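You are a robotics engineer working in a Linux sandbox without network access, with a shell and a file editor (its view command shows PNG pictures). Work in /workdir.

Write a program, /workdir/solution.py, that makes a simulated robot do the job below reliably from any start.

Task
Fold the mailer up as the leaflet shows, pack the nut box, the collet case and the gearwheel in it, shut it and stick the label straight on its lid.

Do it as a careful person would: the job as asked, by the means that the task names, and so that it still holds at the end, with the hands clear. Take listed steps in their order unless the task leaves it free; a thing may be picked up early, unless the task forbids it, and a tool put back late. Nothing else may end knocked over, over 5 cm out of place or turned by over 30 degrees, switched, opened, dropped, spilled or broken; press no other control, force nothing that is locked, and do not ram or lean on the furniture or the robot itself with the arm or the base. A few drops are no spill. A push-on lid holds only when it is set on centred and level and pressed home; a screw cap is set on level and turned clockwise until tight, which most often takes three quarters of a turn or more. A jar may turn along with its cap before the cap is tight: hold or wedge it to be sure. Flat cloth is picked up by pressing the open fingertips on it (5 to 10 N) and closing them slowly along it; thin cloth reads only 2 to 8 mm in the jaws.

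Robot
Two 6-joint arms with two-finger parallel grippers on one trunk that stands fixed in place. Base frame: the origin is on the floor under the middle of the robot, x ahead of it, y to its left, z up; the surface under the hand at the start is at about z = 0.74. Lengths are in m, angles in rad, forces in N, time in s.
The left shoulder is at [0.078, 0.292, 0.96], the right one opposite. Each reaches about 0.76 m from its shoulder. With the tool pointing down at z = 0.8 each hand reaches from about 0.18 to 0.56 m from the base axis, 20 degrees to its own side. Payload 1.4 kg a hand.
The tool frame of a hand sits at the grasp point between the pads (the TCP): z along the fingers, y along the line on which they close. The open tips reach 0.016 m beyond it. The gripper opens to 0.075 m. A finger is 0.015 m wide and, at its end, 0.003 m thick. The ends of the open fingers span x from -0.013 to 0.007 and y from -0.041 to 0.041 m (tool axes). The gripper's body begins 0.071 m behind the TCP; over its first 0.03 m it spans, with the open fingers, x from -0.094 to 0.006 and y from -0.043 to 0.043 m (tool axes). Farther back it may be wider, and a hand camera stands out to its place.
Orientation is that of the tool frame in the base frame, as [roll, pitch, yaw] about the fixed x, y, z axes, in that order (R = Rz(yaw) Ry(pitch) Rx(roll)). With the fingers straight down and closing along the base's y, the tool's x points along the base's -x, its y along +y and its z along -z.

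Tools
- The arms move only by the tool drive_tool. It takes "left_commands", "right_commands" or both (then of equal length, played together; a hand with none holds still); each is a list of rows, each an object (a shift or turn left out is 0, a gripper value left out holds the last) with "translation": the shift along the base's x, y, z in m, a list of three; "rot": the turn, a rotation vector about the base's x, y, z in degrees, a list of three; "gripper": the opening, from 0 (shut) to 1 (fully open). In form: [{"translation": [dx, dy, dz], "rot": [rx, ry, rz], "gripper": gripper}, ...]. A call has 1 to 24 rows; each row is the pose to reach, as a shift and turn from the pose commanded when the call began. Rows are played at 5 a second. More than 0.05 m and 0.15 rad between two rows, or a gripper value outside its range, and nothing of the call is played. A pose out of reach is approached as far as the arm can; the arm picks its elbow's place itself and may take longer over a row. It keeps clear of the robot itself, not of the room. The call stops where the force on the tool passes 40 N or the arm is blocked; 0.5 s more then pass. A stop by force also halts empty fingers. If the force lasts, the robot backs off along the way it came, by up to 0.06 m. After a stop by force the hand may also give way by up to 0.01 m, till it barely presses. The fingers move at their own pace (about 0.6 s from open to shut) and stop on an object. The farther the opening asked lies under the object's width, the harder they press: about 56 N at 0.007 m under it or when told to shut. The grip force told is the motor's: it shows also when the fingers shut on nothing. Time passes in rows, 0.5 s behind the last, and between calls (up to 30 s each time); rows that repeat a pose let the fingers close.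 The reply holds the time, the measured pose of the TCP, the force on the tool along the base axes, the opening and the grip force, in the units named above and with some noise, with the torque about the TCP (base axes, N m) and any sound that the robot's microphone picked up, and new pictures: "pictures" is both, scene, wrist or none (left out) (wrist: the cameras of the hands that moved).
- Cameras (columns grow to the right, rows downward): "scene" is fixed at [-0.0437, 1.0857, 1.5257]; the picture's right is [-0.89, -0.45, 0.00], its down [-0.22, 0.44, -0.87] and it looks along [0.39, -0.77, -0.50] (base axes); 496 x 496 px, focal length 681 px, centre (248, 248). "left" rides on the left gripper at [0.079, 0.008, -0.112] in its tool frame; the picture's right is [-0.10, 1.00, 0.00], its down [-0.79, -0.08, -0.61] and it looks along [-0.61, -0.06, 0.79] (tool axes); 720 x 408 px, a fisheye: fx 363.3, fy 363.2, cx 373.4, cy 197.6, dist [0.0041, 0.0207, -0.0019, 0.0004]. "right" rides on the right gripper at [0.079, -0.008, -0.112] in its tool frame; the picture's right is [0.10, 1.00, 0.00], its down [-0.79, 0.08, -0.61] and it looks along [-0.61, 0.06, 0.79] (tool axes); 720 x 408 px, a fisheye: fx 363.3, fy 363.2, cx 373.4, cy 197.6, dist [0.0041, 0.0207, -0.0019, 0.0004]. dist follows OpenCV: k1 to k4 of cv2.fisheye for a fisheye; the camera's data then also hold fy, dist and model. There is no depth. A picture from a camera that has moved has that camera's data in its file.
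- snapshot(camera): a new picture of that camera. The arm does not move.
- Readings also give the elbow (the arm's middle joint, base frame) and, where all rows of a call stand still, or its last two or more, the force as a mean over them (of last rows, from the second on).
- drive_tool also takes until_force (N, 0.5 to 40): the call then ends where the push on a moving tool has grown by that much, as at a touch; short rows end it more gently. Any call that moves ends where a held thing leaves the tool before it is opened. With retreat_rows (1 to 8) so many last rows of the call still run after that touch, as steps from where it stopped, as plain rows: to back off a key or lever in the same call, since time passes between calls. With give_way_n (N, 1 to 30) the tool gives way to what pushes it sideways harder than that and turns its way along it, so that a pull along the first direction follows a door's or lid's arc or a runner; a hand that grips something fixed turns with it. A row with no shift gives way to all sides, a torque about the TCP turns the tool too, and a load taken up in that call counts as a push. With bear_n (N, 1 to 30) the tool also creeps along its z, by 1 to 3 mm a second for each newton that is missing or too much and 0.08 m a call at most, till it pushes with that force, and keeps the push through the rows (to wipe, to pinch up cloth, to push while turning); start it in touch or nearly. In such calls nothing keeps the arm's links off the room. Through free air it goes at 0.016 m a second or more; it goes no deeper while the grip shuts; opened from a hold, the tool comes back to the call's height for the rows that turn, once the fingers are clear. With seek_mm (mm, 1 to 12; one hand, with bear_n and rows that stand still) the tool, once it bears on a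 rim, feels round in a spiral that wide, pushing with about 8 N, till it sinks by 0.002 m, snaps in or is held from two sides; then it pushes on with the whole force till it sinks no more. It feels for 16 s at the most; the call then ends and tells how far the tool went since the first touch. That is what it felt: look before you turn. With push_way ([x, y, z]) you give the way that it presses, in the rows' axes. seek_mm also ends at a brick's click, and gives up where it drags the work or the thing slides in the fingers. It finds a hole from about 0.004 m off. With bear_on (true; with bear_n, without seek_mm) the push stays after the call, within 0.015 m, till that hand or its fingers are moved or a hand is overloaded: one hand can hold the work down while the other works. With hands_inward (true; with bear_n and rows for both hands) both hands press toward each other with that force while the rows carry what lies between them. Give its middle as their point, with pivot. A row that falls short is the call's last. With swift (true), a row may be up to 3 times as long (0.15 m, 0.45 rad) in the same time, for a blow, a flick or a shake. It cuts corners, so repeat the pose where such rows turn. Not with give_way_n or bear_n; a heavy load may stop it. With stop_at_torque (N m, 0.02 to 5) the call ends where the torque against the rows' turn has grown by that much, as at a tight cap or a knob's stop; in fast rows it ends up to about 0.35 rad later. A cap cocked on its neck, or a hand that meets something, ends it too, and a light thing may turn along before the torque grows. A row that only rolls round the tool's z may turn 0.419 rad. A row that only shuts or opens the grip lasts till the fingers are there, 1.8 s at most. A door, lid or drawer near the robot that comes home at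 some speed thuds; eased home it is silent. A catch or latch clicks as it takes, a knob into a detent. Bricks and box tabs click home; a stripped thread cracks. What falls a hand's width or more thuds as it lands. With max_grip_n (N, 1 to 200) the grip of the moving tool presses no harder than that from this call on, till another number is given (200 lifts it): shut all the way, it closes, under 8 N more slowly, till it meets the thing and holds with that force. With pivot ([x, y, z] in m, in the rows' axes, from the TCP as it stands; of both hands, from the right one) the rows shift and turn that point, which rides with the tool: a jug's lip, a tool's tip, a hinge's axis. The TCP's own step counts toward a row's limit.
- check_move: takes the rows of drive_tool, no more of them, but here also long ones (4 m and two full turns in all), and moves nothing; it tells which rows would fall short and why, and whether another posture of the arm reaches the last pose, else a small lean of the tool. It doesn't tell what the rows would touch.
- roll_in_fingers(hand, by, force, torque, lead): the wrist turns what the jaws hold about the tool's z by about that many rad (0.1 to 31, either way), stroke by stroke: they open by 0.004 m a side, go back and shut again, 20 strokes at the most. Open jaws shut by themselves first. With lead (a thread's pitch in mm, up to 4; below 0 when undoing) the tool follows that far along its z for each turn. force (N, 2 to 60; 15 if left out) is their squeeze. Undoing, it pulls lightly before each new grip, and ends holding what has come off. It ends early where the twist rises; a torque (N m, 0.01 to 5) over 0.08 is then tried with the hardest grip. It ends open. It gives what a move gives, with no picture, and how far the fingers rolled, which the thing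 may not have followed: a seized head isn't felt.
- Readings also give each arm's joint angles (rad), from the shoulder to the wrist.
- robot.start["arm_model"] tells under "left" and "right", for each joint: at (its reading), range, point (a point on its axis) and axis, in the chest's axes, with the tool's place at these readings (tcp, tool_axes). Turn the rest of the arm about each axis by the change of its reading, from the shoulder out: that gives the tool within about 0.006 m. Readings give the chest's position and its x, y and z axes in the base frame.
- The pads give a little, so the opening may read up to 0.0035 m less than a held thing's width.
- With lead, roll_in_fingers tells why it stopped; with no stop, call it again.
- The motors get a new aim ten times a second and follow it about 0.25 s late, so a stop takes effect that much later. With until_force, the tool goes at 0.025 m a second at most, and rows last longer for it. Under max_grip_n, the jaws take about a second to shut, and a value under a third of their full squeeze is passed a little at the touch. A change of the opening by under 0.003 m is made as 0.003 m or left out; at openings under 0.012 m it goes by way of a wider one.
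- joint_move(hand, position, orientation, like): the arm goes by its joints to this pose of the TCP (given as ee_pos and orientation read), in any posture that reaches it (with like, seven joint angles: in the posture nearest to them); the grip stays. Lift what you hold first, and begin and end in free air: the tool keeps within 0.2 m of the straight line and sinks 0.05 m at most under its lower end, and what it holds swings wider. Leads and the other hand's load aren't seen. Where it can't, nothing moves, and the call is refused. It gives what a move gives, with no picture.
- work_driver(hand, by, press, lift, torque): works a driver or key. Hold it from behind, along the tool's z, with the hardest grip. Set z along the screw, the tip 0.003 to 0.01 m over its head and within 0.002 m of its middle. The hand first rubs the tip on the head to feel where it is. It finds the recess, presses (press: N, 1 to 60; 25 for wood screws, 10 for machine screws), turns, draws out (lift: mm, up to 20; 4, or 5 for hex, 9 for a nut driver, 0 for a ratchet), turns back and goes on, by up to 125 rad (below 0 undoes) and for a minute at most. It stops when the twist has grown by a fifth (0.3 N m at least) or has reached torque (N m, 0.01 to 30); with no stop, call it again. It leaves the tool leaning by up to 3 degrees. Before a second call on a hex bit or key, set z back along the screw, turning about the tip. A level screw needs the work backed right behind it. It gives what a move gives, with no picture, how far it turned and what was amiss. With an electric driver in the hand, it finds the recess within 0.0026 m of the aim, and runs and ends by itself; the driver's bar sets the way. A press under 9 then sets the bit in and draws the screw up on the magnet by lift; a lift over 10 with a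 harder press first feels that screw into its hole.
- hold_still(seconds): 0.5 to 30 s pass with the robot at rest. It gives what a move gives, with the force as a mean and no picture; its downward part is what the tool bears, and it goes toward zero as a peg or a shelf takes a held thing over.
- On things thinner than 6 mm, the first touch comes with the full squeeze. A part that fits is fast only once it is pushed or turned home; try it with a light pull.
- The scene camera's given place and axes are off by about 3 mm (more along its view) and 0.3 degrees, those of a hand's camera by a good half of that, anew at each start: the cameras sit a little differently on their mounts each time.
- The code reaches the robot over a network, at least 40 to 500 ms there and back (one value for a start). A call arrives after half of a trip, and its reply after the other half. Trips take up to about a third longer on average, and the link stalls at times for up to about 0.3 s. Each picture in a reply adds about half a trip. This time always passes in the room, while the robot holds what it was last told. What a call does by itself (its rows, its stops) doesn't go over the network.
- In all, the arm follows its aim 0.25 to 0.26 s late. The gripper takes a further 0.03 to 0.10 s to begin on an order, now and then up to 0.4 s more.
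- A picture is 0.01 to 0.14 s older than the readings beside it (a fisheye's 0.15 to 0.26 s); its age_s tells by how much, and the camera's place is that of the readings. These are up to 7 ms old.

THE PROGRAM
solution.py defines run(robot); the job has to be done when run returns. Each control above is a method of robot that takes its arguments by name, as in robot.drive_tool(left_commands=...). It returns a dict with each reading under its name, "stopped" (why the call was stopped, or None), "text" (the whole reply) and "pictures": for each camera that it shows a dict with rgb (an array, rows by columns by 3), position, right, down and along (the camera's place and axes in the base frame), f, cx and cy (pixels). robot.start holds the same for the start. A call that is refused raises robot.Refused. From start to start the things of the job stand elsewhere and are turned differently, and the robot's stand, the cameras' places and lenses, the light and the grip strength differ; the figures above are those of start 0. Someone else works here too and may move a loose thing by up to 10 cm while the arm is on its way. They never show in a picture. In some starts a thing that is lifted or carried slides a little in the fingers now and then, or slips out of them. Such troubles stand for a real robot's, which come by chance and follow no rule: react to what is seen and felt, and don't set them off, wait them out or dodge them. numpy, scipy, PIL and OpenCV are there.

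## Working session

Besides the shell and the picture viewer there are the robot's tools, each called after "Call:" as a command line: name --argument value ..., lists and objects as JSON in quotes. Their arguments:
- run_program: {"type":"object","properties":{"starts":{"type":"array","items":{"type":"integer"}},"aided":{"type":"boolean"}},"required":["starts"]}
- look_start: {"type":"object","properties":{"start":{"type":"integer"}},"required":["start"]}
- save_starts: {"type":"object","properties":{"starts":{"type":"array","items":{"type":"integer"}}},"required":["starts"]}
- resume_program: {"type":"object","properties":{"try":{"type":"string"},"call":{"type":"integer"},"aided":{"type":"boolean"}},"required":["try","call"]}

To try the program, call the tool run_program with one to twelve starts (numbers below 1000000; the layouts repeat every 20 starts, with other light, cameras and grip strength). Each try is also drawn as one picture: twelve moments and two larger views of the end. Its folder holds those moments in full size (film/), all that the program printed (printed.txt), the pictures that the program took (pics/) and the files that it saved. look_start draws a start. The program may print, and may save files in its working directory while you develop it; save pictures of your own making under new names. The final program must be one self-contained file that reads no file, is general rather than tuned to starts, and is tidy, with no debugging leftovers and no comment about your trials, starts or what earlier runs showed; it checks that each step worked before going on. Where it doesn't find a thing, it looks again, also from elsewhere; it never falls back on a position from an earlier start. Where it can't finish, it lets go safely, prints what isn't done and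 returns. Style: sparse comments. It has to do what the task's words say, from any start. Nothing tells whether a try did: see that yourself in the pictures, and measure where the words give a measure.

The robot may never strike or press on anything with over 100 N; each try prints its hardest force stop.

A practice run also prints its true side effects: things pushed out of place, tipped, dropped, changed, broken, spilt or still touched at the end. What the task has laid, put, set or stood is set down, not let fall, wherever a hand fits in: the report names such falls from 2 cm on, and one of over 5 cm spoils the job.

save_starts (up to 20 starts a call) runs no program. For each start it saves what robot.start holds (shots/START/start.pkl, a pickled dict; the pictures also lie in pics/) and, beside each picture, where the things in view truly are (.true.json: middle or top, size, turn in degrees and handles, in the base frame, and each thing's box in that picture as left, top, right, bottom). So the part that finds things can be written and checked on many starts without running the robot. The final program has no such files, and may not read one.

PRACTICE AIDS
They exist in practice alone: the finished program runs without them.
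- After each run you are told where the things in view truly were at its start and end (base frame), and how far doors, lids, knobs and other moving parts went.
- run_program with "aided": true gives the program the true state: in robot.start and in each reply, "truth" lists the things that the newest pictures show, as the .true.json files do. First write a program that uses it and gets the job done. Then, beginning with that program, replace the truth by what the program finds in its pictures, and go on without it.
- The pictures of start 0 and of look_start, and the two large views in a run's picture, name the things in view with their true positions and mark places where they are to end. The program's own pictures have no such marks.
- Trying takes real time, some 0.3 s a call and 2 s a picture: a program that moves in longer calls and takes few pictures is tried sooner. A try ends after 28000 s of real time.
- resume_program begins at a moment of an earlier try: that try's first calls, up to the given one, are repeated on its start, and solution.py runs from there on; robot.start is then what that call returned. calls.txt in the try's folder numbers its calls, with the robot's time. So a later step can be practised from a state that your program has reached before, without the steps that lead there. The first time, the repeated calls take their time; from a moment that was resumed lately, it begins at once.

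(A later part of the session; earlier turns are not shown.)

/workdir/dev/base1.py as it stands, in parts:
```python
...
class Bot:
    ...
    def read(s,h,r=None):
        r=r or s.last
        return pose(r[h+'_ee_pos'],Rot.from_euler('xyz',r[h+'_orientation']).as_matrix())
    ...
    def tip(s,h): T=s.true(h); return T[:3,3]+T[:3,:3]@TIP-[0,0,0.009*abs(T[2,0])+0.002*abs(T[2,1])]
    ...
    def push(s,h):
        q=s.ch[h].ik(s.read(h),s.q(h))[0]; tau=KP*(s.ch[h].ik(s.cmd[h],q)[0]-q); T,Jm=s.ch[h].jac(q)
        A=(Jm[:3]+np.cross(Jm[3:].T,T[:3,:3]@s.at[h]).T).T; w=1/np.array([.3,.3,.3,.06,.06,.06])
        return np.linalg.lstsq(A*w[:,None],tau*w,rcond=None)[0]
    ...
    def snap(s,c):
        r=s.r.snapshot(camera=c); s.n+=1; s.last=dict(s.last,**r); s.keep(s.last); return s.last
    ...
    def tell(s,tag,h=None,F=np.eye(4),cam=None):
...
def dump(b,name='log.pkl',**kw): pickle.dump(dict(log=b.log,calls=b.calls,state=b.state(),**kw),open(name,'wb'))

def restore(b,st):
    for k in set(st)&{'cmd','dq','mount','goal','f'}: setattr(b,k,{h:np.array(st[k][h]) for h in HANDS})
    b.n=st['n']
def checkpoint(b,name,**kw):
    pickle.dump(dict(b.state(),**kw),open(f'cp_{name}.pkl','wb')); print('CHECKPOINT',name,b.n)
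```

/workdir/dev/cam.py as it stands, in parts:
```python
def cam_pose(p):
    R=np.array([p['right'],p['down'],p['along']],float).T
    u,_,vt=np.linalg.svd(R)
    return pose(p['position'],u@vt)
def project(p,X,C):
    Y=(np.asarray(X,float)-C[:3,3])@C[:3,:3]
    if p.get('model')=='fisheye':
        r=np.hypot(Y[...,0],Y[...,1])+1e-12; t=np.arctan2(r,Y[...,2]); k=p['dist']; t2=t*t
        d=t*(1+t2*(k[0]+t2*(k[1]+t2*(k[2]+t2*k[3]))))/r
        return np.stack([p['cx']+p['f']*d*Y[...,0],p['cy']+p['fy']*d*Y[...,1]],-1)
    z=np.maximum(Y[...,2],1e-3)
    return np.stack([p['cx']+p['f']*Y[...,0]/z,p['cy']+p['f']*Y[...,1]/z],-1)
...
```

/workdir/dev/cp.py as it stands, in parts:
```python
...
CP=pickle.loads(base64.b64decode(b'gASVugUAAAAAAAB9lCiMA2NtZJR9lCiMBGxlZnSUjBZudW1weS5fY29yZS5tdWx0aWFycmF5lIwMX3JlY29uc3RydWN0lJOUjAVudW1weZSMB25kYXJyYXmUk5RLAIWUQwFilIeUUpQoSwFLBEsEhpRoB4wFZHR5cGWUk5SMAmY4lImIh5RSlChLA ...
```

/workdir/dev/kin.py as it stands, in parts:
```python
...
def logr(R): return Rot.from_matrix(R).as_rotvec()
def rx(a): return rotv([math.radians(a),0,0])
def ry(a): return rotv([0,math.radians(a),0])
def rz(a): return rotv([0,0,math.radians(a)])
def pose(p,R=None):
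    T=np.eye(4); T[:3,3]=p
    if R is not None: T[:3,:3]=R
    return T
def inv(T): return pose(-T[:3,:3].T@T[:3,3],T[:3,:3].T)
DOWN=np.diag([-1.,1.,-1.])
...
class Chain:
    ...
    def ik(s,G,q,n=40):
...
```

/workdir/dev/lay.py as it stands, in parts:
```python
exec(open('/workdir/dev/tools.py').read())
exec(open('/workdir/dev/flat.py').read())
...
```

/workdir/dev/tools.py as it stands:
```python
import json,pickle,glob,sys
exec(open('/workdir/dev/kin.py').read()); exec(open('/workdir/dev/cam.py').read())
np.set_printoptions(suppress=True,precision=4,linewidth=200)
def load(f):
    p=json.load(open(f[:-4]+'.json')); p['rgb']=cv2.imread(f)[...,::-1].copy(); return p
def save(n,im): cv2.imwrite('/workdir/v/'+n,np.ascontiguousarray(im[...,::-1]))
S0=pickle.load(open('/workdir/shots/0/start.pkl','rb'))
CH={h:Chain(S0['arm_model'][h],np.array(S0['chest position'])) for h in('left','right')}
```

Call:
resume_program --try "006_start9" --call 12

```text
start 9: the program ran to its end; ended at 54 s after 15 calls; force stops 0; side effects: none; picture: runs/019_start9/film.png
truly, at the start (base frame, m): mailer middle [0.38, -0.086, 0.741], turned -84.0 degrees; nut box middle [0.446, 0.284, 0.748], turned 22.0 degrees; mailer inside top [0.384, -0.085, 0.743], turned -84.0 degrees; collet case middle [0.367, 0.377, 0.748], turned -94.0 degrees; gearwheel middle [0.304, 0.219, 0.748], turned -131.0 degrees; label middle [0.56, -0.28, 0.806], turned -90.0 degrees; mailer left inner wall middle [0.36, 0.1, 0.741], turned to -0.0 degrees (shut 90.0, open 0.0); mailer front wall middle [0.296, -0.095, 0.741], turned to 0.0 degrees (shut 90.0, open 0.0); mailer left wall top middle [0.364, 0.065, 0.741], turned to -0.0 degrees (shut 90.0, open 0.0); mailer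 left front ear middle [0.287, 0.007, 0.741], turned to -0.0 degrees (shut 90.0, open 0.0); mailer left outer wall middle [0.367, 0.03, 0.741], turned to -0.0 degrees (shut 90.0, open 0.0); mailer right front ear middle [0.308, -0.197, 0.741], turned to -0.0 degrees (shut 90.0, open 0.0); mailer left back ear middle [0.451, 0.025, 0.741], turned to 0.0 degrees (shut 90.0, open 0.0); mailer right outer wall middle [0.392, -0.201, 0.741], turned to -0.0 degrees (shut 90.0, open 0.0); mailer back wall middle [0.463, -0.077, 0.741], turned to -0.0 degrees (shut 90.0, open 0.0); leaflet middle [0.634, 0.293, 0.873], turned -91.0 degrees
truly, at the end (base frame, m): mailer middle [0.38, -0.086, 0.741], turned -84.0 degrees; nut box middle [0.446, 0.284, 0.748], turned 22.0 degrees; mailer inside top [0.384, -0.085, 0.743], turned -84.0 degrees; collet case middle [0.367, 0.377, 0.748], turned -94.0 degrees; gearwheel middle [0.304, 0.219, 0.748], turned -131.0 degrees; label middle [0.56, -0.28, 0.806], turned -90.0 degrees; mailer left wall top middle [0.364, 0.065, 0.741], turned to -0.0 degrees (shut 90.0, open 0.0); mailer left outer wall middle [0.367, 0.03, 0.741], turned to -0.0 degrees (shut 90.0, open 0.0); mailer left front ear middle [0.287, 0.007, 0.741], turned to -0.0 degrees (shut 90.0, open 0.0); mailer left inner wall middle [0.36, 0.1, 0.741], turned to -0.0 degrees (shut 90.0, open 0.0); mailer right front ear middle [0.308, -0.197, 0.741], turned to -0.0 degrees (shut 90.0, open 0.0); mailer right outer wall middle [0.392, -0.201, 0.741], turned to -0.0 degrees (shut 90.0, open 0.0); mailer left back ear middle [0.451, 0.025, 0.741], turned to 0.0 degrees (shut 90.0, open 0.0); mailer right wall top middle [0.396, -0.237, 0.741], turned to -0.0 degrees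 (shut 90.0, open 0.0); mailer front wall middle [0.296, -0.095, 0.741], turned to 0.0 degrees (shut 90.0, open 0.0); mailer right inner wall middle [0.399, -0.272, 0.741], turned to -0.0 degrees (shut 90.0, open 0.0)
truly, parts that move: mailer left inner wall turns from 90 (shut) to 0 (open) degrees: -0 at the start, -0 to -0 on the way, -0 at the end; mailer front wall turns from 90 (shut) to 0 (open) degrees: 0 at the start, 0 to 0 on the way, 0 at the end; mailer left wall top turns from 90 (shut) to 0 (open) degrees: -0 at the start, -0 to -0 on the way, -0 at the end; mailer left front ear turns from 90 (shut) to 0 (open) degrees: -0 at the start, -0 to -0 on the way, -0 at the end; mailer left outer wall turns from 90 (shut) to 0 (open) degrees: -0 at the start, -0 to -0 on the way, -0 at the end; mailer right front ear turns from 90 (shut) to 0 (open) degrees: -0 at the start, -0 to -0 on the way, -0 at the end; mailer left back ear turns from 90 (shut) to 0 (open) degrees: 0 at the start, 0 to 0 on the way, 0 at the end; mailer right outer wall turns from 90 (shut) to 0 (open) degrees: -0 at the start, -0 to -0 on the way, -0 at the end
```

```bash
cd /workdir; cat > dev/an3.py <<'EOF'
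exec(open('/workdir/dev/tools.py').read())
d=pickle.load(open('runs/019_start9/log.pkl','rb'))
out=[]
for i,pl,off in[(5,'xz',0.03),(0,'xz',0.04),(2,'yz',-0.044),(3,'yz',-0.044)]:
    L=d['log'][i]; p=L['pics']['right']; T=L['T']['left']
    u=np.arange(-0.13,0.13,0.0008); z=np.arange(-0.29,0.03,0.0008); U,Z=np.meshgrid(u,z)
    sg=np.sign((inv(T)@p['C'])[1,3])
    P=np.stack([U,0*U+sg*off*0,Z],-1) if pl=='xz' else np.stack([0*U+off,U,Z],-1)
    uv=project(p,P@T[:3,:3].T+T[:3,3],p['C']).astype(np.float32)
    im=cv2.remap(p['rgb'],uv[...,0],uv[...,1],cv2.INTER_CUBIC); im=(255*(im/255.)**0.55).astype(np.uint8)
    for k in range(-120,121,40): x=int((k/1e3+0.13)/0.0008); im[::6,x]=(255,0,0); cv2.putText(im,str(k),(x-12,398),0,0.33,(255,255,0))
    for k in range(-280,21,40): y=int((k/1e3+0.29)/0.0008); im[y,::6]=(255,0,0); cv2.putText(im,str(k),(0,y),0,0.33,(255,255,0))
    out.append(im); print((inv(T)@p['C'])[:3,3])
save('a.png',np.hstack(out))
EOF
python3 dev/an3.py
```

```text
[-0.0324 -0.3526 -0.0856]
[-0.0299 -0.353  -0.0865]
[-0.3849 -0.0148 -0.0869]
[-0.3855 -0.0138 -0.0852]
```

View /workdir/v/a.png

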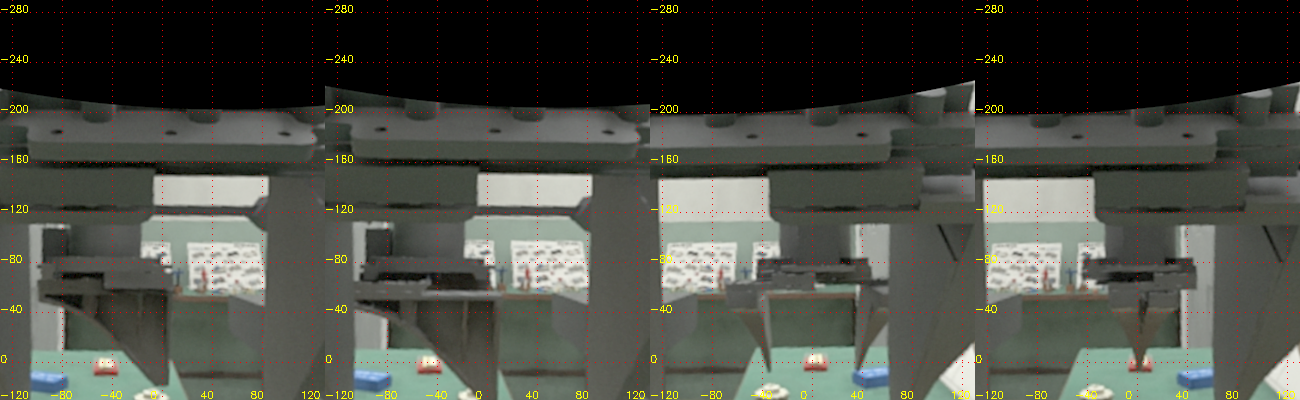

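```bash
cd /workdir/dev; cat > box.py <<'EOF'
CARD=3.0
def _panels():
    def full(h): return h+[(x,-y) for x,y in h[::-1] if y]
    notch=[(-116.5+10*math.cos(a),10*math.sin(a)) for a in np.radians([0,30,60,90])]
    P={'base':(None,(0,0),(1,0),full([(-51.5,83.2),(51.5,83.2)])),
       'front':('base',(-51.5,0),(-1,0),full(notch+[(-116.5,80),(-51.5,80)])),
       'back':('base',(51.5,0),(1,0),full([(51.5,80),(116.5,80)])),
       'lid':('back',(116.5,0),(1,0),full([(116.5,72.5),(215.5,72.5)])),
       'flap':('lid',(215.5,0),(1,0),full([(215.5,68),(258,68),(266,65),(272,59),(275,50)]))}
    ear=[(54.5,80),(54.5,125),(57,128),(99,128),(112,105),(114.5,80)]
    for n,s in(('L',1),('R',-1)):
        for name,parent,y,poly in(
            ('front ear','front',80,[(-x,y) for x,y in ear]),('back ear','back',80,ear),
            ('outer','base',83.2,[(-53,83.2),(-53,148.3),(53,148.3),(53,83.2)]),
            ('top','outer'+n,148.3,[(-49,148.3),(-49,155.1),(49,155.1),(49,148.3)]),
            ('inner','top'+n,155.1,[(-49,155.1),(-46.5,218.1),(-9,218.1),(-9,221),(9,221),(9,218.1),(46.5,218.1),(49,155.1)]),
            ('wing','lid',72.5,[(118.5,72.5),(121,83),(128,97),(141,113),(157,125),(165,128),(190,128),(209,72.5)])):
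            P[name+n]=(parent,(0,s*y),(0,s),[(x,s*y) for x,y in poly])
    return {k:(p,np.r_[h,CARD/2]/1e3,np.array([d[1],-d[0],0.]),np.c_[np.array(poly,float),np.full(len(poly),CARD/2)]/1e3) for k,(p,h,d,poly) in P.items()}
PANELS=_panels()
def frames(F,folds):
    T={}
    for k,(parent,h,ax,_) in PANELS.items():
        if parent is None: T[k]=F; continue
        a=folds.get(k,0)
        if a:
            R=cv2.Rodrigues(ax*math.radians(a))[0]; T[k]=T[parent]@pose(h-R@h,R)
        else: T[k]=T[parent]
    return T
def apply(T,P): return np.asarray(P,float)@T[:3,:3].T+T[:3,3]
EOF
cat > clear.py <<'EOF'
from scipy.spatial import ConvexHull
import itertools
def _box(x,y,z): return np.array(list(itertools.product(x,y,z)),float)
def _cyl(c,r,z): return np.array([(c+r*math.cos(a),r*math.sin(a),k) for a in np.arange(8)*math.pi/4+math.pi/8 for k in z])
class Cvx:
    def __init__(s,name,V,step=0.007):
        s.name=name; s.V=np.array(V)/1e3; H=ConvexHull(s.V); s.E=np.unique(np.round(H.equations,6),axis=0); P=[]
        for t in H.simplices:
            a,b,c=s.V[t]; n=int(max(np.linalg.norm(a-b),np.linalg.norm(a-c),np.linalg.norm(b-c))/step)+1
            P+=[a+(b-a)*i/n+(c-a)*j/n for i in range(n+1) for j in range(n+1-i)]
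        P=np.array(P); s.P=P[np.unique(np.round(P/step*1.5),axis=0,return_index=True)[1]]; s.P=np.r_[s.P,s.V]
    def d(s,P): return (P@s.E[:,:3].T+s.E[:,3]).max(1)
def _fing(sg):
    sec=lambda z,x,t:[(a,sg*b,z) for a in(x,4) for b in(0,t)]
    return [Cvx('tip',sec(16,-9,3)+sec(0,-22,6),0.004),Cvx('fing',sec(0,-22,6)+sec(-20,-42,10),0.005),Cvx('fing2',sec(-20,-42,10)+sec(-44,-75,17)),Cvx('root',_box((-97,5),(0,sg*29),(-62,-44)))]
FING={sg:_fing(sg) for sg in(1,-1)}
BODY=[Cvx('rail',_box((-94,8),(-44,44),(-84,-58))),Cvx('motor',np.r_[_cyl(-44,33,(-84,-175)),_box((-94,-75),(-15,15),(-84,-108))],0.01),Cvx('stalk',_box((-15,80),(-12,12),(-135,-118)),0.01),Cvx('cam',_box((66,104),(-22,22),(-140,-100))),Cvx('wrist',_box((-84,-4),(-45,45),(-275,-175)),0.015)]
def pieces(T,op): return [(c,T@pose([0,sg*op/2,0])) for sg in(1,-1) for c in FING[sg]]+[(c,T) for c in BODY]
def cloud(pc): return np.concatenate([apply(T,c.P) for c,T in pc])
def dist(pc,P,skip=()):
    best=(9,None,0)
    for c,T in pc:
        if c.name in skip: continue
        d=c.d(apply(inv(T),P)); i=d.argmin()
        if d[i]<best[0]: best=(d[i],c.name,i)
    return best
def _grid(poly):
    g=np.array(list(itertools.product(np.arange(-0.3,0.3,0.006),repeat=2)),np.float32); pl=poly[:,:2].astype(np.float32)
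    lo,hi=pl.min(0),pl.max(0); g=g[((g>=lo)&(g<=hi)).all(1)]
    g=[p for p in g if cv2.pointPolygonTest(pl,(float(p[0]),float(p[1])),False)>0]
    for a,b in zip(pl,np.roll(pl,1,0)): g+=list(np.linspace(a,b,int(np.linalg.norm(a-b)/0.004)+2))
    return np.c_[np.array(g),np.full(len(g),0.0015)]
GRID={k:_grid(v[3]) for k,v in PANELS.items()}
def envs(lx,ly):
    X,Y=lx*1e3,ly*1e3
    return [Cvx('table',_box((X-320,X+200),(-900,900),(700,740)),1),Cvx('slab',_box((-200,120),(-380,380),(835,895)),1),
      Cvx('label',_box((X-43,X+43),(Y-30,Y+30),(800,808)),1),Cvx('disp',_box((X+10,X+170),(Y-50,Y+50),(740,830)),1),
      Cvx('leaflet',[(X-25,Y+y,740) for y in(365,785)]+[(X+168,Y+y,z) for y in(365,785) for z in(740,1005)]+[(X+110,Y+y,1005) for y in(365,785)],1)]
def margin(ch,T,q):
    q,e=ch.ik(T,q,80)
    m=np.minimum(q-ch.lim[:,0],ch.lim[:,1]-q)*[1,1,1,1,1,1]; m[2]=min(m[2],2.85-q[2])
    return (m.min() if e<5e-4 else -e*10),int(m.argmin()),q
def draw(items,name='a.png',c=(0.35,0,0.82),sc=1100,W=470):
    out=[]
    for ax in([[0,-1,0],[-1,0,0]],[[0,-1,0],[0,0,-1]],[[1,0,0],[0,0,-1]]):
        im=np.full((W,W,3),255,np.uint8); px=lambda P:np.int32((np.asarray(P)-c)@np.array(ax).T*sc+W/2)
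        for P,col,hull in items:
            u=px(P); cv2.polylines(im,[cv2.convexHull(u) if hull else u],True,col,1,cv2.LINE_AA)
        out.append(im)
    return np.hstack(out)
def scene_items(F,folds,hands,env=[]):
    T=frames(F,folds); it=[(apply(T[k],v[3]),(190,120,30),0) for k,v in PANELS.items()]+[(c.V,(0,150,0),1) for c in env]
    for h,(G,op) in hands.items(): it+=[(apply(T,c.V),(200,0,0) if h=='left' else (0,0,200),1) for c,T in pieces(G,op)]
    return it
def report(F,folds,hands,env,skip=('tip',),Q={}):
    T=frames(F,folds); names=np.concatenate([[k]*len(g) for k,g in GRID.items()]); B=np.concatenate([apply(T[k],g) for k,g in GRID.items()])
    pc={h:pieces(*v) for h,v in hands.items()}; o={}
    for h in pc:
        d,n,i=dist(pc[h],B,skip); o[h[0]+'box']=(d*1e3-1.5,f'{n}-{names[i]}')
        P=cloud([c for c in pc[h] if c[0].name not in('tip','fing')]); d,n,i=dist([(c,np.eye(4)) for c in env],P); o[h[0]+'env']=(d*1e3,n)
        m,j,q=margin(CH[h],hands[h][0],Q.get(h,CH[h].q0)); o[h[0]+'ik']=(math.degrees(m),f'j{j+1}')
    if len(pc)==2:
        d,n,i=dist(pc['left'],cloud(pc['right'])); o['hh']=(d*1e3,n)
    return o
def show(o): return ' '.join(f'{k} {v[0]:.0f}({v[1]})' for k,v in o.items())
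EOF
cat >> tools.py <<'EOF'
exec(open('/workdir/dev/box.py').read()); exec(open('/workdir/dev/clear.py').read())
TIP=np.array([-0.003,0,0.016])
def aim(tip,yaw=0,pitch=0,roll=0,spin=0,off=TIP):
    R=rz(yaw)@ry(-pitch)@rx(roll)@rz(spin)@DOWN
    return pose(np.asarray(tip,float)-R@off+[0,0,0.009*abs(R[2,0])+0.002*abs(R[2,1])],R)
EOF
cat > an3.py <<'EOF'
exec(open('/workdir/dev/tools.py').read())
d=pickle.load(open('runs/019_start9/log.pkl','rb')); d2=pickle.load(open('runs/018_start9/log.pkl','rb'))
F=pose([0.367,-0.084,0.741],rz(9))
for i in range(0,10):
    L=d2['log'][i]; fw=[t['now'] for t in L['truth'] if 'front wall' in t['name']][0]
    print(i,fw,show(report(F,{'front':fw},{h:(L['T'][h],0) for h in L['T']},envs(0.56,-0.28),skip=())))
L=d2['log'][8]
save('a.png',draw(scene_items(F,{'front':138},{h:(L['T'][h],0) for h in L['T']},envs(0.56,-0.28)),c=(0.38,-0.05,0.88),sc=900))
p=load('/workdir/start0/pics/000_scene.png'); im=cv2.resize(p['rgb'],None,fx=2,fy=2); im=(255*(im/255.)**0.6).astype(np.uint8)
for h in('left','right'):
    for c,T in pieces(CH[h].T0,0.075): cv2.polylines(im,[cv2.convexHull(np.int32(2*project(p,apply(T,c.V),cam_pose(p))))],True,(255,0,0) if h=='left' else(0,255,255),1)
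save('b.png',im[60:460,420:900])
EOF
cd ..; python3 dev/an3.py; python3 -c "
import cv2,numpy as np
a=cv2.imread('v/a.png');b=cv2.imread('v/b.png');cv2.imwrite('v/a.png',np.hstack([a,cv2.resize(b,(564,470))]))"
```

```text
0 55.9 lbox 0(tip-base) lenv 36(table) lik 54(j3) rbox -1(tip-front) renv 79(table) rik 36(j3) hh 44(rail)
1 66.1 lbox 0(tip-base) lenv 36(table) lik 54(j3) rbox -1(tip-front) renv 84(table) rik 39(j3) hh 33(rail)
2 81.7 lbox 0(tip-base) lenv 36(table) lik 54(j3) rbox -1(fing-front) renv 86(table) rik 44(j3) hh 17(rail)
3 99.8 lbox 0(tip-base) lenv 36(table) lik 54(j3) rbox -1(fing-front) renv 85(table) rik 47(j4) hh -2(rail)
4 111.1 lbox 0(tip-base) lenv 35(table) lik 54(j3) rbox -2(tip-front) renv 76(table) rik 46(j4) hh -11(rail)
5 122.1 lbox 0(tip-base) lenv 35(table) lik 54(j3) rbox -2(tip-front) renv 67(table) rik 46(j4) hh -10(rail)
6 134.5 lbox 0(tip-base) lenv 35(table) lik 54(j3) rbox -2(tip-front) renv 60(table) rik 48(j4) hh -10(rail)
7 135.6 lbox 0(tip-base) lenv 35(table) lik 54(j3) rbox -3(tip-front) renv 58(table) rik 48(j4) hh -8(rail)
8 137.8 lbox 0(tip-base) lenv 35(table) lik 54(j3) rbox -2(tip-front) renv 55(table) rik 48(j4) hh -5(rail)
9 138.7 lbox 0(tip-base) lenv 35(table) lik 54(j3) rbox -2(tip-front) renv 53(table) rik 48(j4) hh -4(rail)
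```

View /workdir/v/a.png

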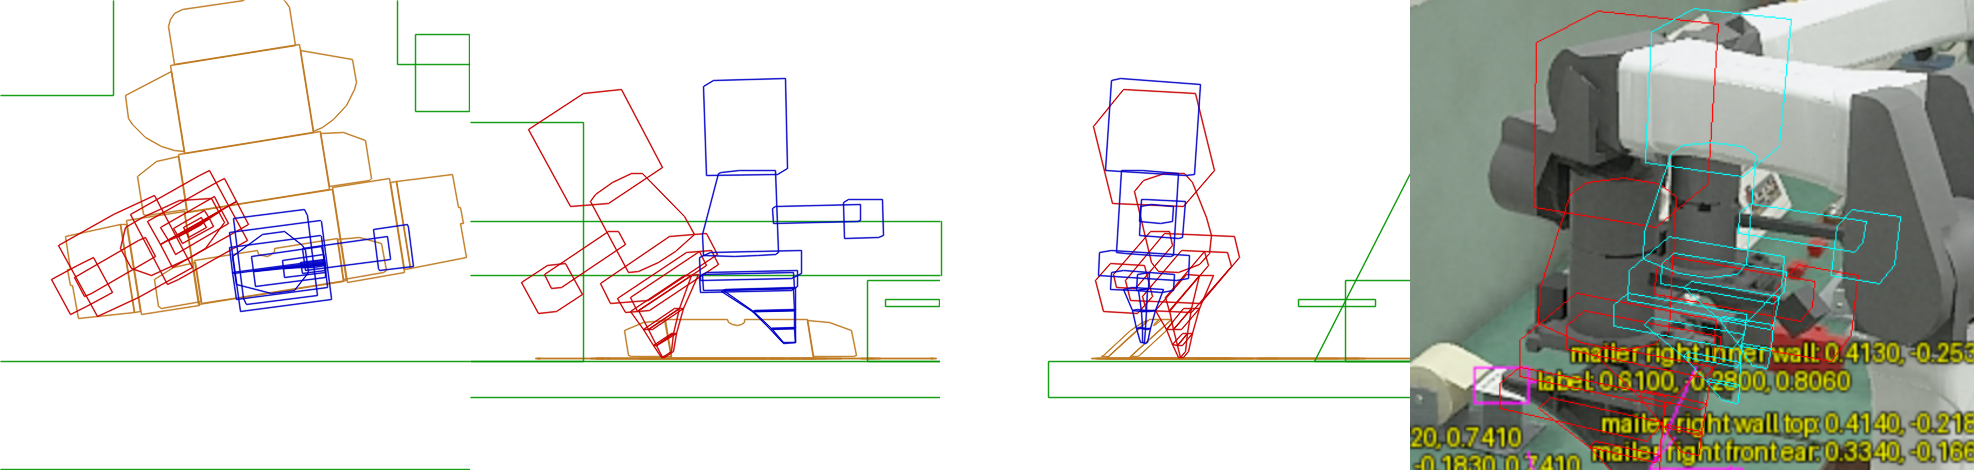

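```bash
cd /workdir
sed -i "s/Cvx('cam',_box((66,104),(-22,22),(-140,-100)))/Cvx('cam',_box((66,100),(-22,22),(-136,-102)))/" dev/clear.py
cat > dev/an4.py <<'EOF'
exec(open('/workdir/dev/tools.py').read())
def P(F,xa,za,tilt,op,y,yaw,lean=0):
    R=ry(tilt)@rz(yaw)@ry(-lean)@DOWN; a=np.array([-0.003,-np.sign(yaw)*op/2e3,0.016])
    return F@pose(np.array([xa,y,za])/1e3-R@a,R)
for h,yaw in(('right',90),('right',-90),('left',-90),('left',90)):
  for y in(-45,45):
    o=''
    for xc in(0.27,0.31,0.35):
      for yc in(-0.17,-0.08,0.0):
        F=pose([xc,yc,0.74]); q=CH[h].q0; best=-1
        for t in range(-4,70,2):
            m,j,q=margin(CH[h],P(F,-53,3,t,60,y,yaw),q)
            if m<0.06: break
            best=t
        o+=f' {best:3d}j{j+1}'
      o+=' |'
    print(h,yaw,y,o)
for t in(40,45,50,55,60):
  for op,a in((60,t+3),(3,t+90)):
    F=pose([0.33,-0.05,0.74]); print(t,op,show(report(F,{'front':a},{'right':(P(F,-53 if op>10 else -50,3,t,op,40,90),op/1e3)},envs(0.56,-0.28),skip=('tip','fing','fing2'))))
EOF
python3 dev/an4.py
```

```text
right 90 -45   64j4  58j4  54j4 |  56j4  52j4  46j4 |  50j4  46j4  40j4 |
right 90 45   58j4  52j4  44j4 |  52j4  46j4  38j4 |  46j4  40j4  30j4 |
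right -90 -45   -1j3  -1j6  -1j6 |  -1j3  -1j6  -1j6 |  52j4  -1j6  -1j6 |
right -90 45   -1j6  -1j6  -1j6 |  -1j6  -1j6  -1j6 |  -1j6  -1j6  -1j6 |
left -90 -45   -1j3  28j4  44j4 |  -1j3  20j4  38j4 |  -1j3  12j4  30j4 |
left -90 45   28j4  46j4  54j4 |  20j4  38j4  46j4 |  12j4  32j4  40j4 |
left 90 -45   -1j6  -1j6  -1j6 |  -1j6  -1j6  -1j6 |  -1j6  -1j6  -1j6 |
left 90 45   -1j6  -1j6  -1j6 |  -1j6  -1j6  -1j6 |  -1j6  -1j6  -1j6 |
40 60 rbox 19(root-outerL) renv 24(table) rik 6(j4)
40 3 rbox -1(root-front earL) renv 24(table) rik 1(j4)
45 60 rbox 15(root-outerL) renv 21(table) rik -8(j4)
45 3 rbox -2(root-front earL) renv 21(table) rik -31(j4)
50 60 rbox 11(root-outerL) renv 18(table) rik -47(j4)
50 3 rbox -2(root-front) renv 18(table) rik -90(j4)
55 60 rbox 8(root-outerL) renv 14(table) rik -103(j4)
55 3 rbox -2(root-front earL) renv 11(table) rik -69(j3)
60 60 rbox 3(root-base) renv 8(table) rik -89(j4)
60 3 rbox -2(root-front) renv 3(table) rik -87(j4)
```

```bash
cd /workdir/dev; cat > ops.py <<'EOF'
OTHER={'left':'right','right':'left'}; SIDE={'left':1,'right':-1}
def truth_frame(truth):
    m=[t for t in truth if t['name']=='mailer']
    if not m: return None
    m=m[0]; return pose([m['centre'][0],m['centre'][1],0.74],rz(m['yaw']+90))
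class Job:
    def __init__(s,b,F): s.b=b; s.F=F
    def A(s,x,y,z,*a,**k): return s.F@aim(np.array([x,y,z])/1e3,*a,**k)
    def V(s,*v): return s.F[:3,:3]@v
    def go(s,h,G=None,g=None,f=None,**kw):
        a={h:G,'g'+h[0]:None if g is None else (np.array(g)/75).clip(0,1)}
        if np.ndim(a['g'+h[0]])==0 and g is not None: a['g'+h[0]]=float(a['g'+h[0]])
        if f is not None: a['f'+h[0]]=s.V(*f)
        return s.b.go(**a,**kw)
    def op(s,h): return s.b.last[h+'_opening']*1e3
    def see(s,tag,h,cam=None): s.b.tell(tag,h,s.F,cam or h)
    def locate(s,cam):
        s.b.snap(cam); F=truth_frame(s.b.last['truth'])
        if F is not None: s.F=F
        print('F',s.F[:2,3],round(math.degrees(logr(s.F[:3,:3])[2]),1),F is not None)
    def drag(s,G,h='right',press=3):
        b=s.b; b.at[h]=TIP; yaw=-SIDE[h]*40
        s.go(h,s.A(0,0,40,yaw),75,hold=1); s.go(h,s.A(0,0,4,yaw),hold=1); s.go(h,s.A(0,0,3,yaw),f=(0,0,-press),hold=1); s.see('press',h)
        D=G@inv(s.F); s.F=G; s.go(h,D@b.goal[h],step=0.01,turn=0.05,hold=2); s.see('dragged',h)
        s.go(h,s.A(0,0,4,yaw),f=(0,0,0),hold=1); s.go(h,s.A(0,0,60,yaw),hold=1); s.locate(h)
    def front(s,h='right',y=-45):
        b=s.b; sg=-SIDE[h]
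        def P(xa,za,tilt,op,w=1):
            R=ry(tilt)@rz(sg*90)@DOWN; a=np.array([-0.003,-sg*op/2e3,0.016]); b.at[h]=a*[1,w,1]
            return s.F@pose(np.array([xa,y,za])/1e3-R@a,R)
        q=b.q(h); top=0
        for t in range(0,50,2):
            q,e=b.ch[h].ik(P(-53,3,t,60),q)
            if e>5e-4 or q[3]-b.dq[h][3]>b.ch[h].lim[3,1]-0.09: break
            top=t
        print('top',top)
        s.go(h,P(-45,40,-3,75),75,hold=2); s.go(h,P(-46,8,-3,75),hold=1)
        s.go(h,P(-46,3,-3,75,0),f=(0,0,-3),hold=1)
        s.go(h,P(-47,3,-3,75,0.6),f=(0,0,-20),hold=3,ramp=3); s.see('press',h)
        for k in range(5):
            s.go(h,g=0,hold=5,max_grip_n=6); s.see('sq',h); o=s.op(h)
            if o<57 and k: break
            s.go(h,[P(-53,3,t,o) for t in np.linspace(-3,top,14)],hold=3,turn=0.07); s.see('tilt',h)
            s.go(h,g=o+8,hold=1)
            s.go(h,[P(-53,3,t,o+8) for t in np.linspace(top,0,7)],hold=1,turn=0.14); s.see('back',h)
        for o in(50,40,30,20):
            s.go(h,P(-53,3,0,o),o,hold=2,max_grip_n=12); s.see(f'close {o}',h)
        s.go(h,P(-50,3,0,20),f=(0,0,0),hold=1); s.go(h,P(-50,14,0,20),hold=1)
        def Q(a,r=12): 
            R=ry(a-90); return s.F@pose([-0.0515,y/1e3,0.0015],R)@aim([0,0,r/1e3],sg*90)
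        b.at[h]=TIP
        s.go(h,Q(90),0,hold=5,max_grip_n=30); s.see('pinch',h)
        for a in(110,125,130,135,140):
            if a-90>top+2: break
            s.go(h,Q(a),f=(0,0,-3),hold=2,turn=0.07); s.see(f'fold {a}',h)
        s.go(h,Q(85),f=(0,0,0),hold=1); s.go(h,g=30,hold=3); s.see('open',h)
        s.go(h,Q(85,90),hold=2); s.locate(h); s.see('done',h)
EOF
cat > e6.py <<'EOF'
def run(robot):
    b=Bot(robot); restore(b,CP); j=Job(b,CP['F'])
    j.drag(pose([0.32,-0.07,0.74]))
    checkpoint(b,'drag',F=j.F)
    j.front()
    checkpoint(b,'front',F=j.F); dump(b,F=j.F)
EOF
sed -i 's/cat kin.py cam.py flat.py arm.py base1.py cp.py/cat kin.py cam.py flat.py arm.py box.py base1.py ops.py cp.py/' mk; ./mk ../runs/006_start9/cp_cal.pkl e6.py
cat > pr <<'EOF'
#!/bin/bash
# short view of the newest run's print-out
d=$(ls -d /workdir/runs/*/ | tail -1); echo $d; sed 's/ rot \[[^]]*\]//; s/  */ /g; s/\[ /[/g' $d/printed.txt
EOF
chmod +x pr
```

```text
(no output)
```

Call:
resume_program --try "006_start9" --call 12 --aided true

```text
start 9: the program ran to its end; ended at 122 s after 68 calls; force stops 0; side effects: none; picture: runs/020_start9/film.png
truly, at the start (base frame, m): mailer middle [0.38, -0.086, 0.741], turned -84.0 degrees; nut box middle [0.446, 0.284, 0.748], turned 22.0 degrees; mailer inside top [0.384, -0.085, 0.743], turned -84.0 degrees; collet case middle [0.367, 0.377, 0.748], turned -94.0 degrees; gearwheel middle [0.304, 0.219, 0.748], turned -131.0 degrees; label middle [0.56, -0.28, 0.806], turned -90.0 degrees; mailer left inner wall middle [0.36, 0.1, 0.741], turned to -0.0 degrees (shut 90.0, open 0.0); mailer front wall middle [0.296, -0.095, 0.741], turned to 0.0 degrees (shut 90.0, open 0.0); mailer left wall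 top middle [0.364, 0.065, 0.741], turned to -0.0 degrees (shut 90.0, open 0.0); mailer left front ear middle [0.287, 0.007, 0.741], turned to -0.0 degrees (shut 90.0, open 0.0); mailer left outer wall middle [0.367, 0.03, 0.741], turned to -0.0 degrees (shut 90.0, open 0.0); mailer right front ear middle [0.308, -0.197, 0.741], turned to -0.0 degrees (shut 90.0, open 0.0); mailer left back ear middle [0.451, 0.025, 0.741], turned to 0.0 degrees (shut 90.0, open 0.0); mailer right outer wall middle [0.392, -0.201, 0.741], turned to -0.0 degrees (shut 90.0, open 0.0); mailer back wall middle [0.463, -0.077, 0.741], turned to -0.0 degrees (shut 90.0, open 0.0); leaflet middle [0.634, 0.293, 0.873], turned -91.0 degrees
truly, at the end (base frame, m): mailer middle [0.392, -0.081, 0.742], turned -84.0 degrees; nut box middle [0.446, 0.284, 0.748], turned 22.0 degrees; mailer inside top [0.396, -0.081, 0.743], turned -84.0 degrees; collet case middle [0.367, 0.377, 0.748], turned -94.0 degrees; gearwheel middle [0.304, 0.219, 0.748], turned -131.0 degrees; label middle [0.56, -0.28, 0.806], turned -90.0 degrees; mailer right front ear middle [0.339, -0.19, 0.77], turned to 0.0 degrees (shut 90.0, open 0.0); mailer front wall middle [0.328, -0.088, 0.771], turned to 66.2 degrees (shut 90.0, open 0.0); mailer right outer wall middle [0.404, -0.196, 0.742], turned to 0.2 degrees (shut 90.0, open 0.0); mailer right wall top middle [0.408, -0.232, 0.742], turned to 0.0 degrees (shut 90.0, open 0.0); mailer left front ear middle [0.318, 0.014, 0.77], turned to 0.0 degrees (shut 90.0, open 0.0); mailer right inner wall middle [0.411, -0.267, 0.742], turned to 0.0 degrees (shut 90.0, open 0.0); mailer right back ear middle [0.485, -0.174, 0.742], turned to 0.2 degrees (shut 90.0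, open 0.0); mailer back wall middle [0.476, -0.072, 0.742], turned to -0.0 degrees (shut 90.0, open 0.0); mailer left outer wall middle [0.38, 0.034, 0.742], turned to 0.0 degrees (shut 90.0, open 0.0); mailer left wall top middle [0.376, 0.07, 0.742], turned to 0.0 degrees (shut 90.0, open 0.0)
truly, parts that move: mailer left inner wall turns from 90 (shut) to 0 (open) degrees: -0 at the start, -0 to -0 on the way, -0 at the end; mailer front wall turns from 90 (shut) to 0 (open) degrees: 0 at the start, 0 to 124.9 on the way, 66.2 at the end; mailer left wall top turns from 90 (shut) to 0 (open) degrees: -0 at the start, -0 to -0 on the way, 0 at the end; mailer left front ear turns from 90 (shut) to 0 (open) degrees: -0 at the start, -0 to -0 on the way, 0 at the end; mailer left outer wall turns from 90 (shut) to 0 (open) degrees: -0 at the start, -0 to -0 on the way, 0 at the end; mailer right front ear turns from 90 (shut) to 0 (open) degrees: -0 at the start, -0 to -0 on the way, 0 at the end; mailer left back ear turns from 90 (shut) to 0 (open) degrees: 0 at the start, 0 to 0 on the way, 0 at the end; mailer right outer wall turns from 90 (shut) to 0 (open) degrees: -0 at the start, -0 to 0.2 on the way, 0.2 at the end
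] lag [1.6 1.6 4.9] F [  0.5   1.2 -17.8] op 59.7 g 3.2 rot [-0.  -0.5  0.8] | M [0.375, -0.085, 0.741] -84.0 0 | fw 57
back n=47 tip [-91.5 -43.9   0.4] lag [ 4.1 -1.   2.5] F [  0.    0.6 -18.8] op 67.7 g 0.5 rot [ 0.4  1.7 -0.1] | M [0.375, -0.085, 0.742] -84.0 0 | fw 20
sq n=49 tip [-88.5 -44.   -0.2] lag [ 1.4 -0.9  3.2] F [ -0.6   0.8 -17.9] op 59.0 g 6.6 rot [0.3 0.4 0.2] | M [0.375, -0.085, 0.742] -84.0 0 | fw 20
tilt n=51 tip [-77.1 -46.8  15.6] lag [1.5 1.5 5. ] F [  0.6   1.2 -17.9] op 58.5 g 3.7 rot [-0.2 -0.3  1. ] | M [0.375, -0.085, 0.741] -84.0 0 | fw 60
back n=54 tip [-90.8 -44.1   0.2] lag [ 3.9 -0.7  2.7] F [ -0.1   0.6 -18.6] op 66.5 g 0.3 rot [ 0.7  1.3 -0.1] | M [0.375, -0.085, 0.742] -84.0 0 | fw 25
sq n=56 tip [-87.1 -44.1  -0.2] lag [ 0.6 -0.7  3.2] F [ -0.8   0.8 -17.7] op 55.6 g 6.1 rot [0.5 0.  0.3] | M [0.374, -0.085, 0.742] -84.0 0 | fw 28
close 50 n=58 tip [-84.6 -45.3  -0.2] lag [6.3 0.3 3.1] F [ -0.3   0.6 -18.5] op 55.3 g 14.2 rot [0.  0.8 0.4] | M [0.374, -0.085, 0.742] -84.0 0 | fw 29
close 40 n=60 tip [-84.1 -45.5   0.3] lag [10.6  0.5  2.7] F [  0.2   0.4 -19.5] op 55.3 g 14.0 rot [-0.2  1.7  0.5] | M [0.374, -0.085, 0.742] -84.0 0 | fw 30
close 30 n=62 tip [-83.9 -45.7   0.6] lag [15.   0.6  2.3] F [  0.8   0.2 -20.3] op 55.1 g 13.4 rot [-0.4  3.1  0.6] | M [0.374, -0.085, 0.742] -84.0 0 | fw 31
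close 20 n=64 tip [-83.4 -45.9   1.1] lag [19.3  0.8  1.7] F [  1.1  -0.  -21. ] op 55.1 g 13.2 rot [-0.4  3.8  0.5] | M [0.374, -0.085, 0.742] -84.0 0 | fw 32
pinch n=68 tip [-38.4 -44.1  19.3] lag [-12.2  -1.   -5.9] F [-1.5  0.5 -2.3] op 2.4 g 30.4 rot [-0.1 -3.2  0.1] | M [0.393, -0.081, 0.742] -84.0 0 | fw 86
fold 110 n=70 tip [-33.6 -44.6  17.3] lag [-12.9  -0.5  -5.4] F [-2.   0.5 -5.9] op 2.4 g 30.2 rot [-0.2 -3.4  0.2] | M [0.393, -0.081, 0.741] -84.0 0 | fw 105
fold 125 n=72 tip [-29.8 -44.9  14.9] lag [-14.   -0.1  -5.2] F [-3.2  0.3 -6.1] op 2.4 g 30.8 rot [ 0.  -3.9  0.4] | M [0.393, -0.081, 0.741] -84.0 0 | fw 120
fold 130 n=74 tip [-28.6 -44.9  13.4] lag [-14.3  -0.1  -4.5] F [-3.5  0.3 -6.1] op 2.4 g 30.5 rot [ 0.1 -3.8  0.4] | M [0.393, -0.081, 0.741] -84.0 0 | fw 125
open n=77 tip [-49.  -44.3  15.8] lag [-3.3 -0.7 -2.6] F [-0.2 -0.  -1.4] op 30.3 g 0.0 rot [ 0.2 -0.9  0.1] | M [0.392, -0.081, 0.742] -84.0 0 | fw 66
F [ 0.392 -0.081] 6.0 True
done n=80 tip [-75.9 -50.3  89.4] lag [0.2 2.9 1.5] F [-0.4  0.4  1.3] op 30.3 g 0.1 rot [-0.4  0.   0. ] | M [0.392, -0.081, 0.742] -84.0 0 | fw 66
CHECKPOINT front 80
```

```bash
cd /workdir; dev/pr | head -19
```

```text
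/workdir/runs/020_start9/
press n=16 tip [-0.5 -0.4 0.3] lag [0.4 0.4 2.7] F [-0.1 0.1 -1.8] op 75.0 g 0.0 | M [0.38, -0.086, 0.741] -84.0 0
dragged n=18 tip [9.3 1.5 1.6] lag [-8.8 -1.4 1.3] F [-1.2 0.3 -2.2] op 75.0 g 0.0 | M [0.376, -0.085, 0.742] -84.0 0
F [0.376 -0.085] 6.0 True
CHECKPOINT drag 21
top 40
press n=26 tip [-87.3 -43.6 -1.8] lag [2.4 -1.2 2.7] F [-0.2 0.6 -18.4] op 74.5 g 0.0 | M [0.376, -0.085, 0.742] -84.0 0
sq n=28 tip [-88.4 -43.4 -2. ] lag [3.6 -1.4 2.8] F [-0.1 0.5 -18.5] op 62.2 g 6.7 | M [0.376, -0.085, 0.742] -84.0 0
tilt n=30 tip [-77.9 -46.5 16.3] lag [1.1 1.4 5.2] F [0.5 1.3 -17.9] op 61.7 g 4.1 | M [0.376, -0.085, 0.741] -84.0 0 | fw 42
back n=33 tip [-92. -44.2 0.1] lag [3.5 -0.5 2.8] F [-0.2 0.6 -18.4] op 69.7 g 0.1 | M [0.376, -0.085, 0.742] -84.0 0 | fw 13
sq n=35 tip [-89. -43.8 -0.4] lag [0.8 -1. 3.3] F [-0.7 0.8 -17.6] op 61.0 g 5.4 | M [0.376, -0.085, 0.742] -84.0 0 | fw 13
tilt n=37 tip [-77.5 -46.6 16.1] lag [1.3 1.4 5.1] F [0.4 1.2 -17.8] op 60.7 g 3.9 | M [0.376, -0.085, 0.741] -84.0 0 | fw 52
back n=40 tip [-91.7 -44.1 -0. ] lag [3.8 -0.6 2.9] F [-0.1 0.5 -18.4] op 68.7 g 0.0 | M [0.376, -0.085, 0.742] -84.0 0 | fw 18
sq n=42 tip [-88.3 -44.8 -0. ] lag [0.6 0. 2.9] F [-0.6 0.8 -17.8] op 60.0 g 5.6 | M [0.375, -0.085, 0.742] -84.0 0 | fw 17
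tilt n=44 tip [-77.5 -46.7 16. ] lag [1.6 1.6 4.9] F [0.5 1.2 -17.8] op 59.7 g 3.2 | M [0.375, -0.085, 0.741] -84.0 0 | fw 57
back n=47 tip [-91.5 -43.9 0.4] lag [4.1 -1. 2.5] F [0. 0.6 -18.8] op 67.7 g 0.5 | M [0.375, -0.085, 0.742] -84.0 0 | fw 20
sq n=49 tip [-88.5 -44. -0.2] lag [1.4 -0.9 3.2] F [-0.6 0.8 -17.9] op 59.0 g 6.6 | M [0.375, -0.085, 0.742] -84.0 0 | fw 20
tilt n=51 tip [-77.1 -46.8 15.6] lag [1.5 1.5 5. ] F [0.6 1.2 -17.9] op 58.5 g 3.7 | M [0.375, -0.085, 0.741] -84.0 0 | fw 60
back n=54 tip [-90.8 -44.1 0.2] lag [3.9 -0.7 2.7] F [-0.1 0.6 -18.6] op 66.5 g 0.3 | M [0.375, -0.085, 0.742] -84.0 0 | fw 25
```

```bash
cd /workdir/dev
cat > e6.py <<'EOF'
def run(robot):
    b=Bot(robot); restore(b,CP); j=Job(b,CP['F']); h='right'
    for press,roll,op,pitch in[(8,0,75,0),(16,0,75,0),(8,25,75,0),(8,0,0,30)]:
        R=rz(40)@ry(-pitch)@rx(roll)@DOWN; a=np.array([-0.003,0,0.016])
        if roll: a[1]=0.0375*np.sign((R@[0,1,0])[2]*-1)
        b.at[h]=a; A=lambda x,z:j.F@pose(np.array([x,0,z+4*bool(pitch)])/1e3-R@a,R)
        j.go(h,A(0,30),op,hold=1); j.go(h,A(0,4),hold=1); j.go(h,A(0,3),f=(0,0,-press),hold=2); j.see(f'press {press} {roll} {op} {pitch}',h)
        for f in(0.4,0.7,1.0):
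            j.go(h,A(-8,3),f=(-f*press,0,-press),hold=5); j.see(f'pull {f}',h)
            if (inv(j.F)@np.r_[b.tip(h),1])[0]<(inv(j.F)@A(-14,3)@np.r_[TIP,1])[0]: break
        j.go(h,A(-8,3),f=(0,0,-press),hold=2); j.go(h,A(-8,30),f=(0,0,0),hold=1); j.locate(h)
EOF
./mk ../runs/006_start9/cp_cal.pkl e6.py
```

```text
(no output)
```

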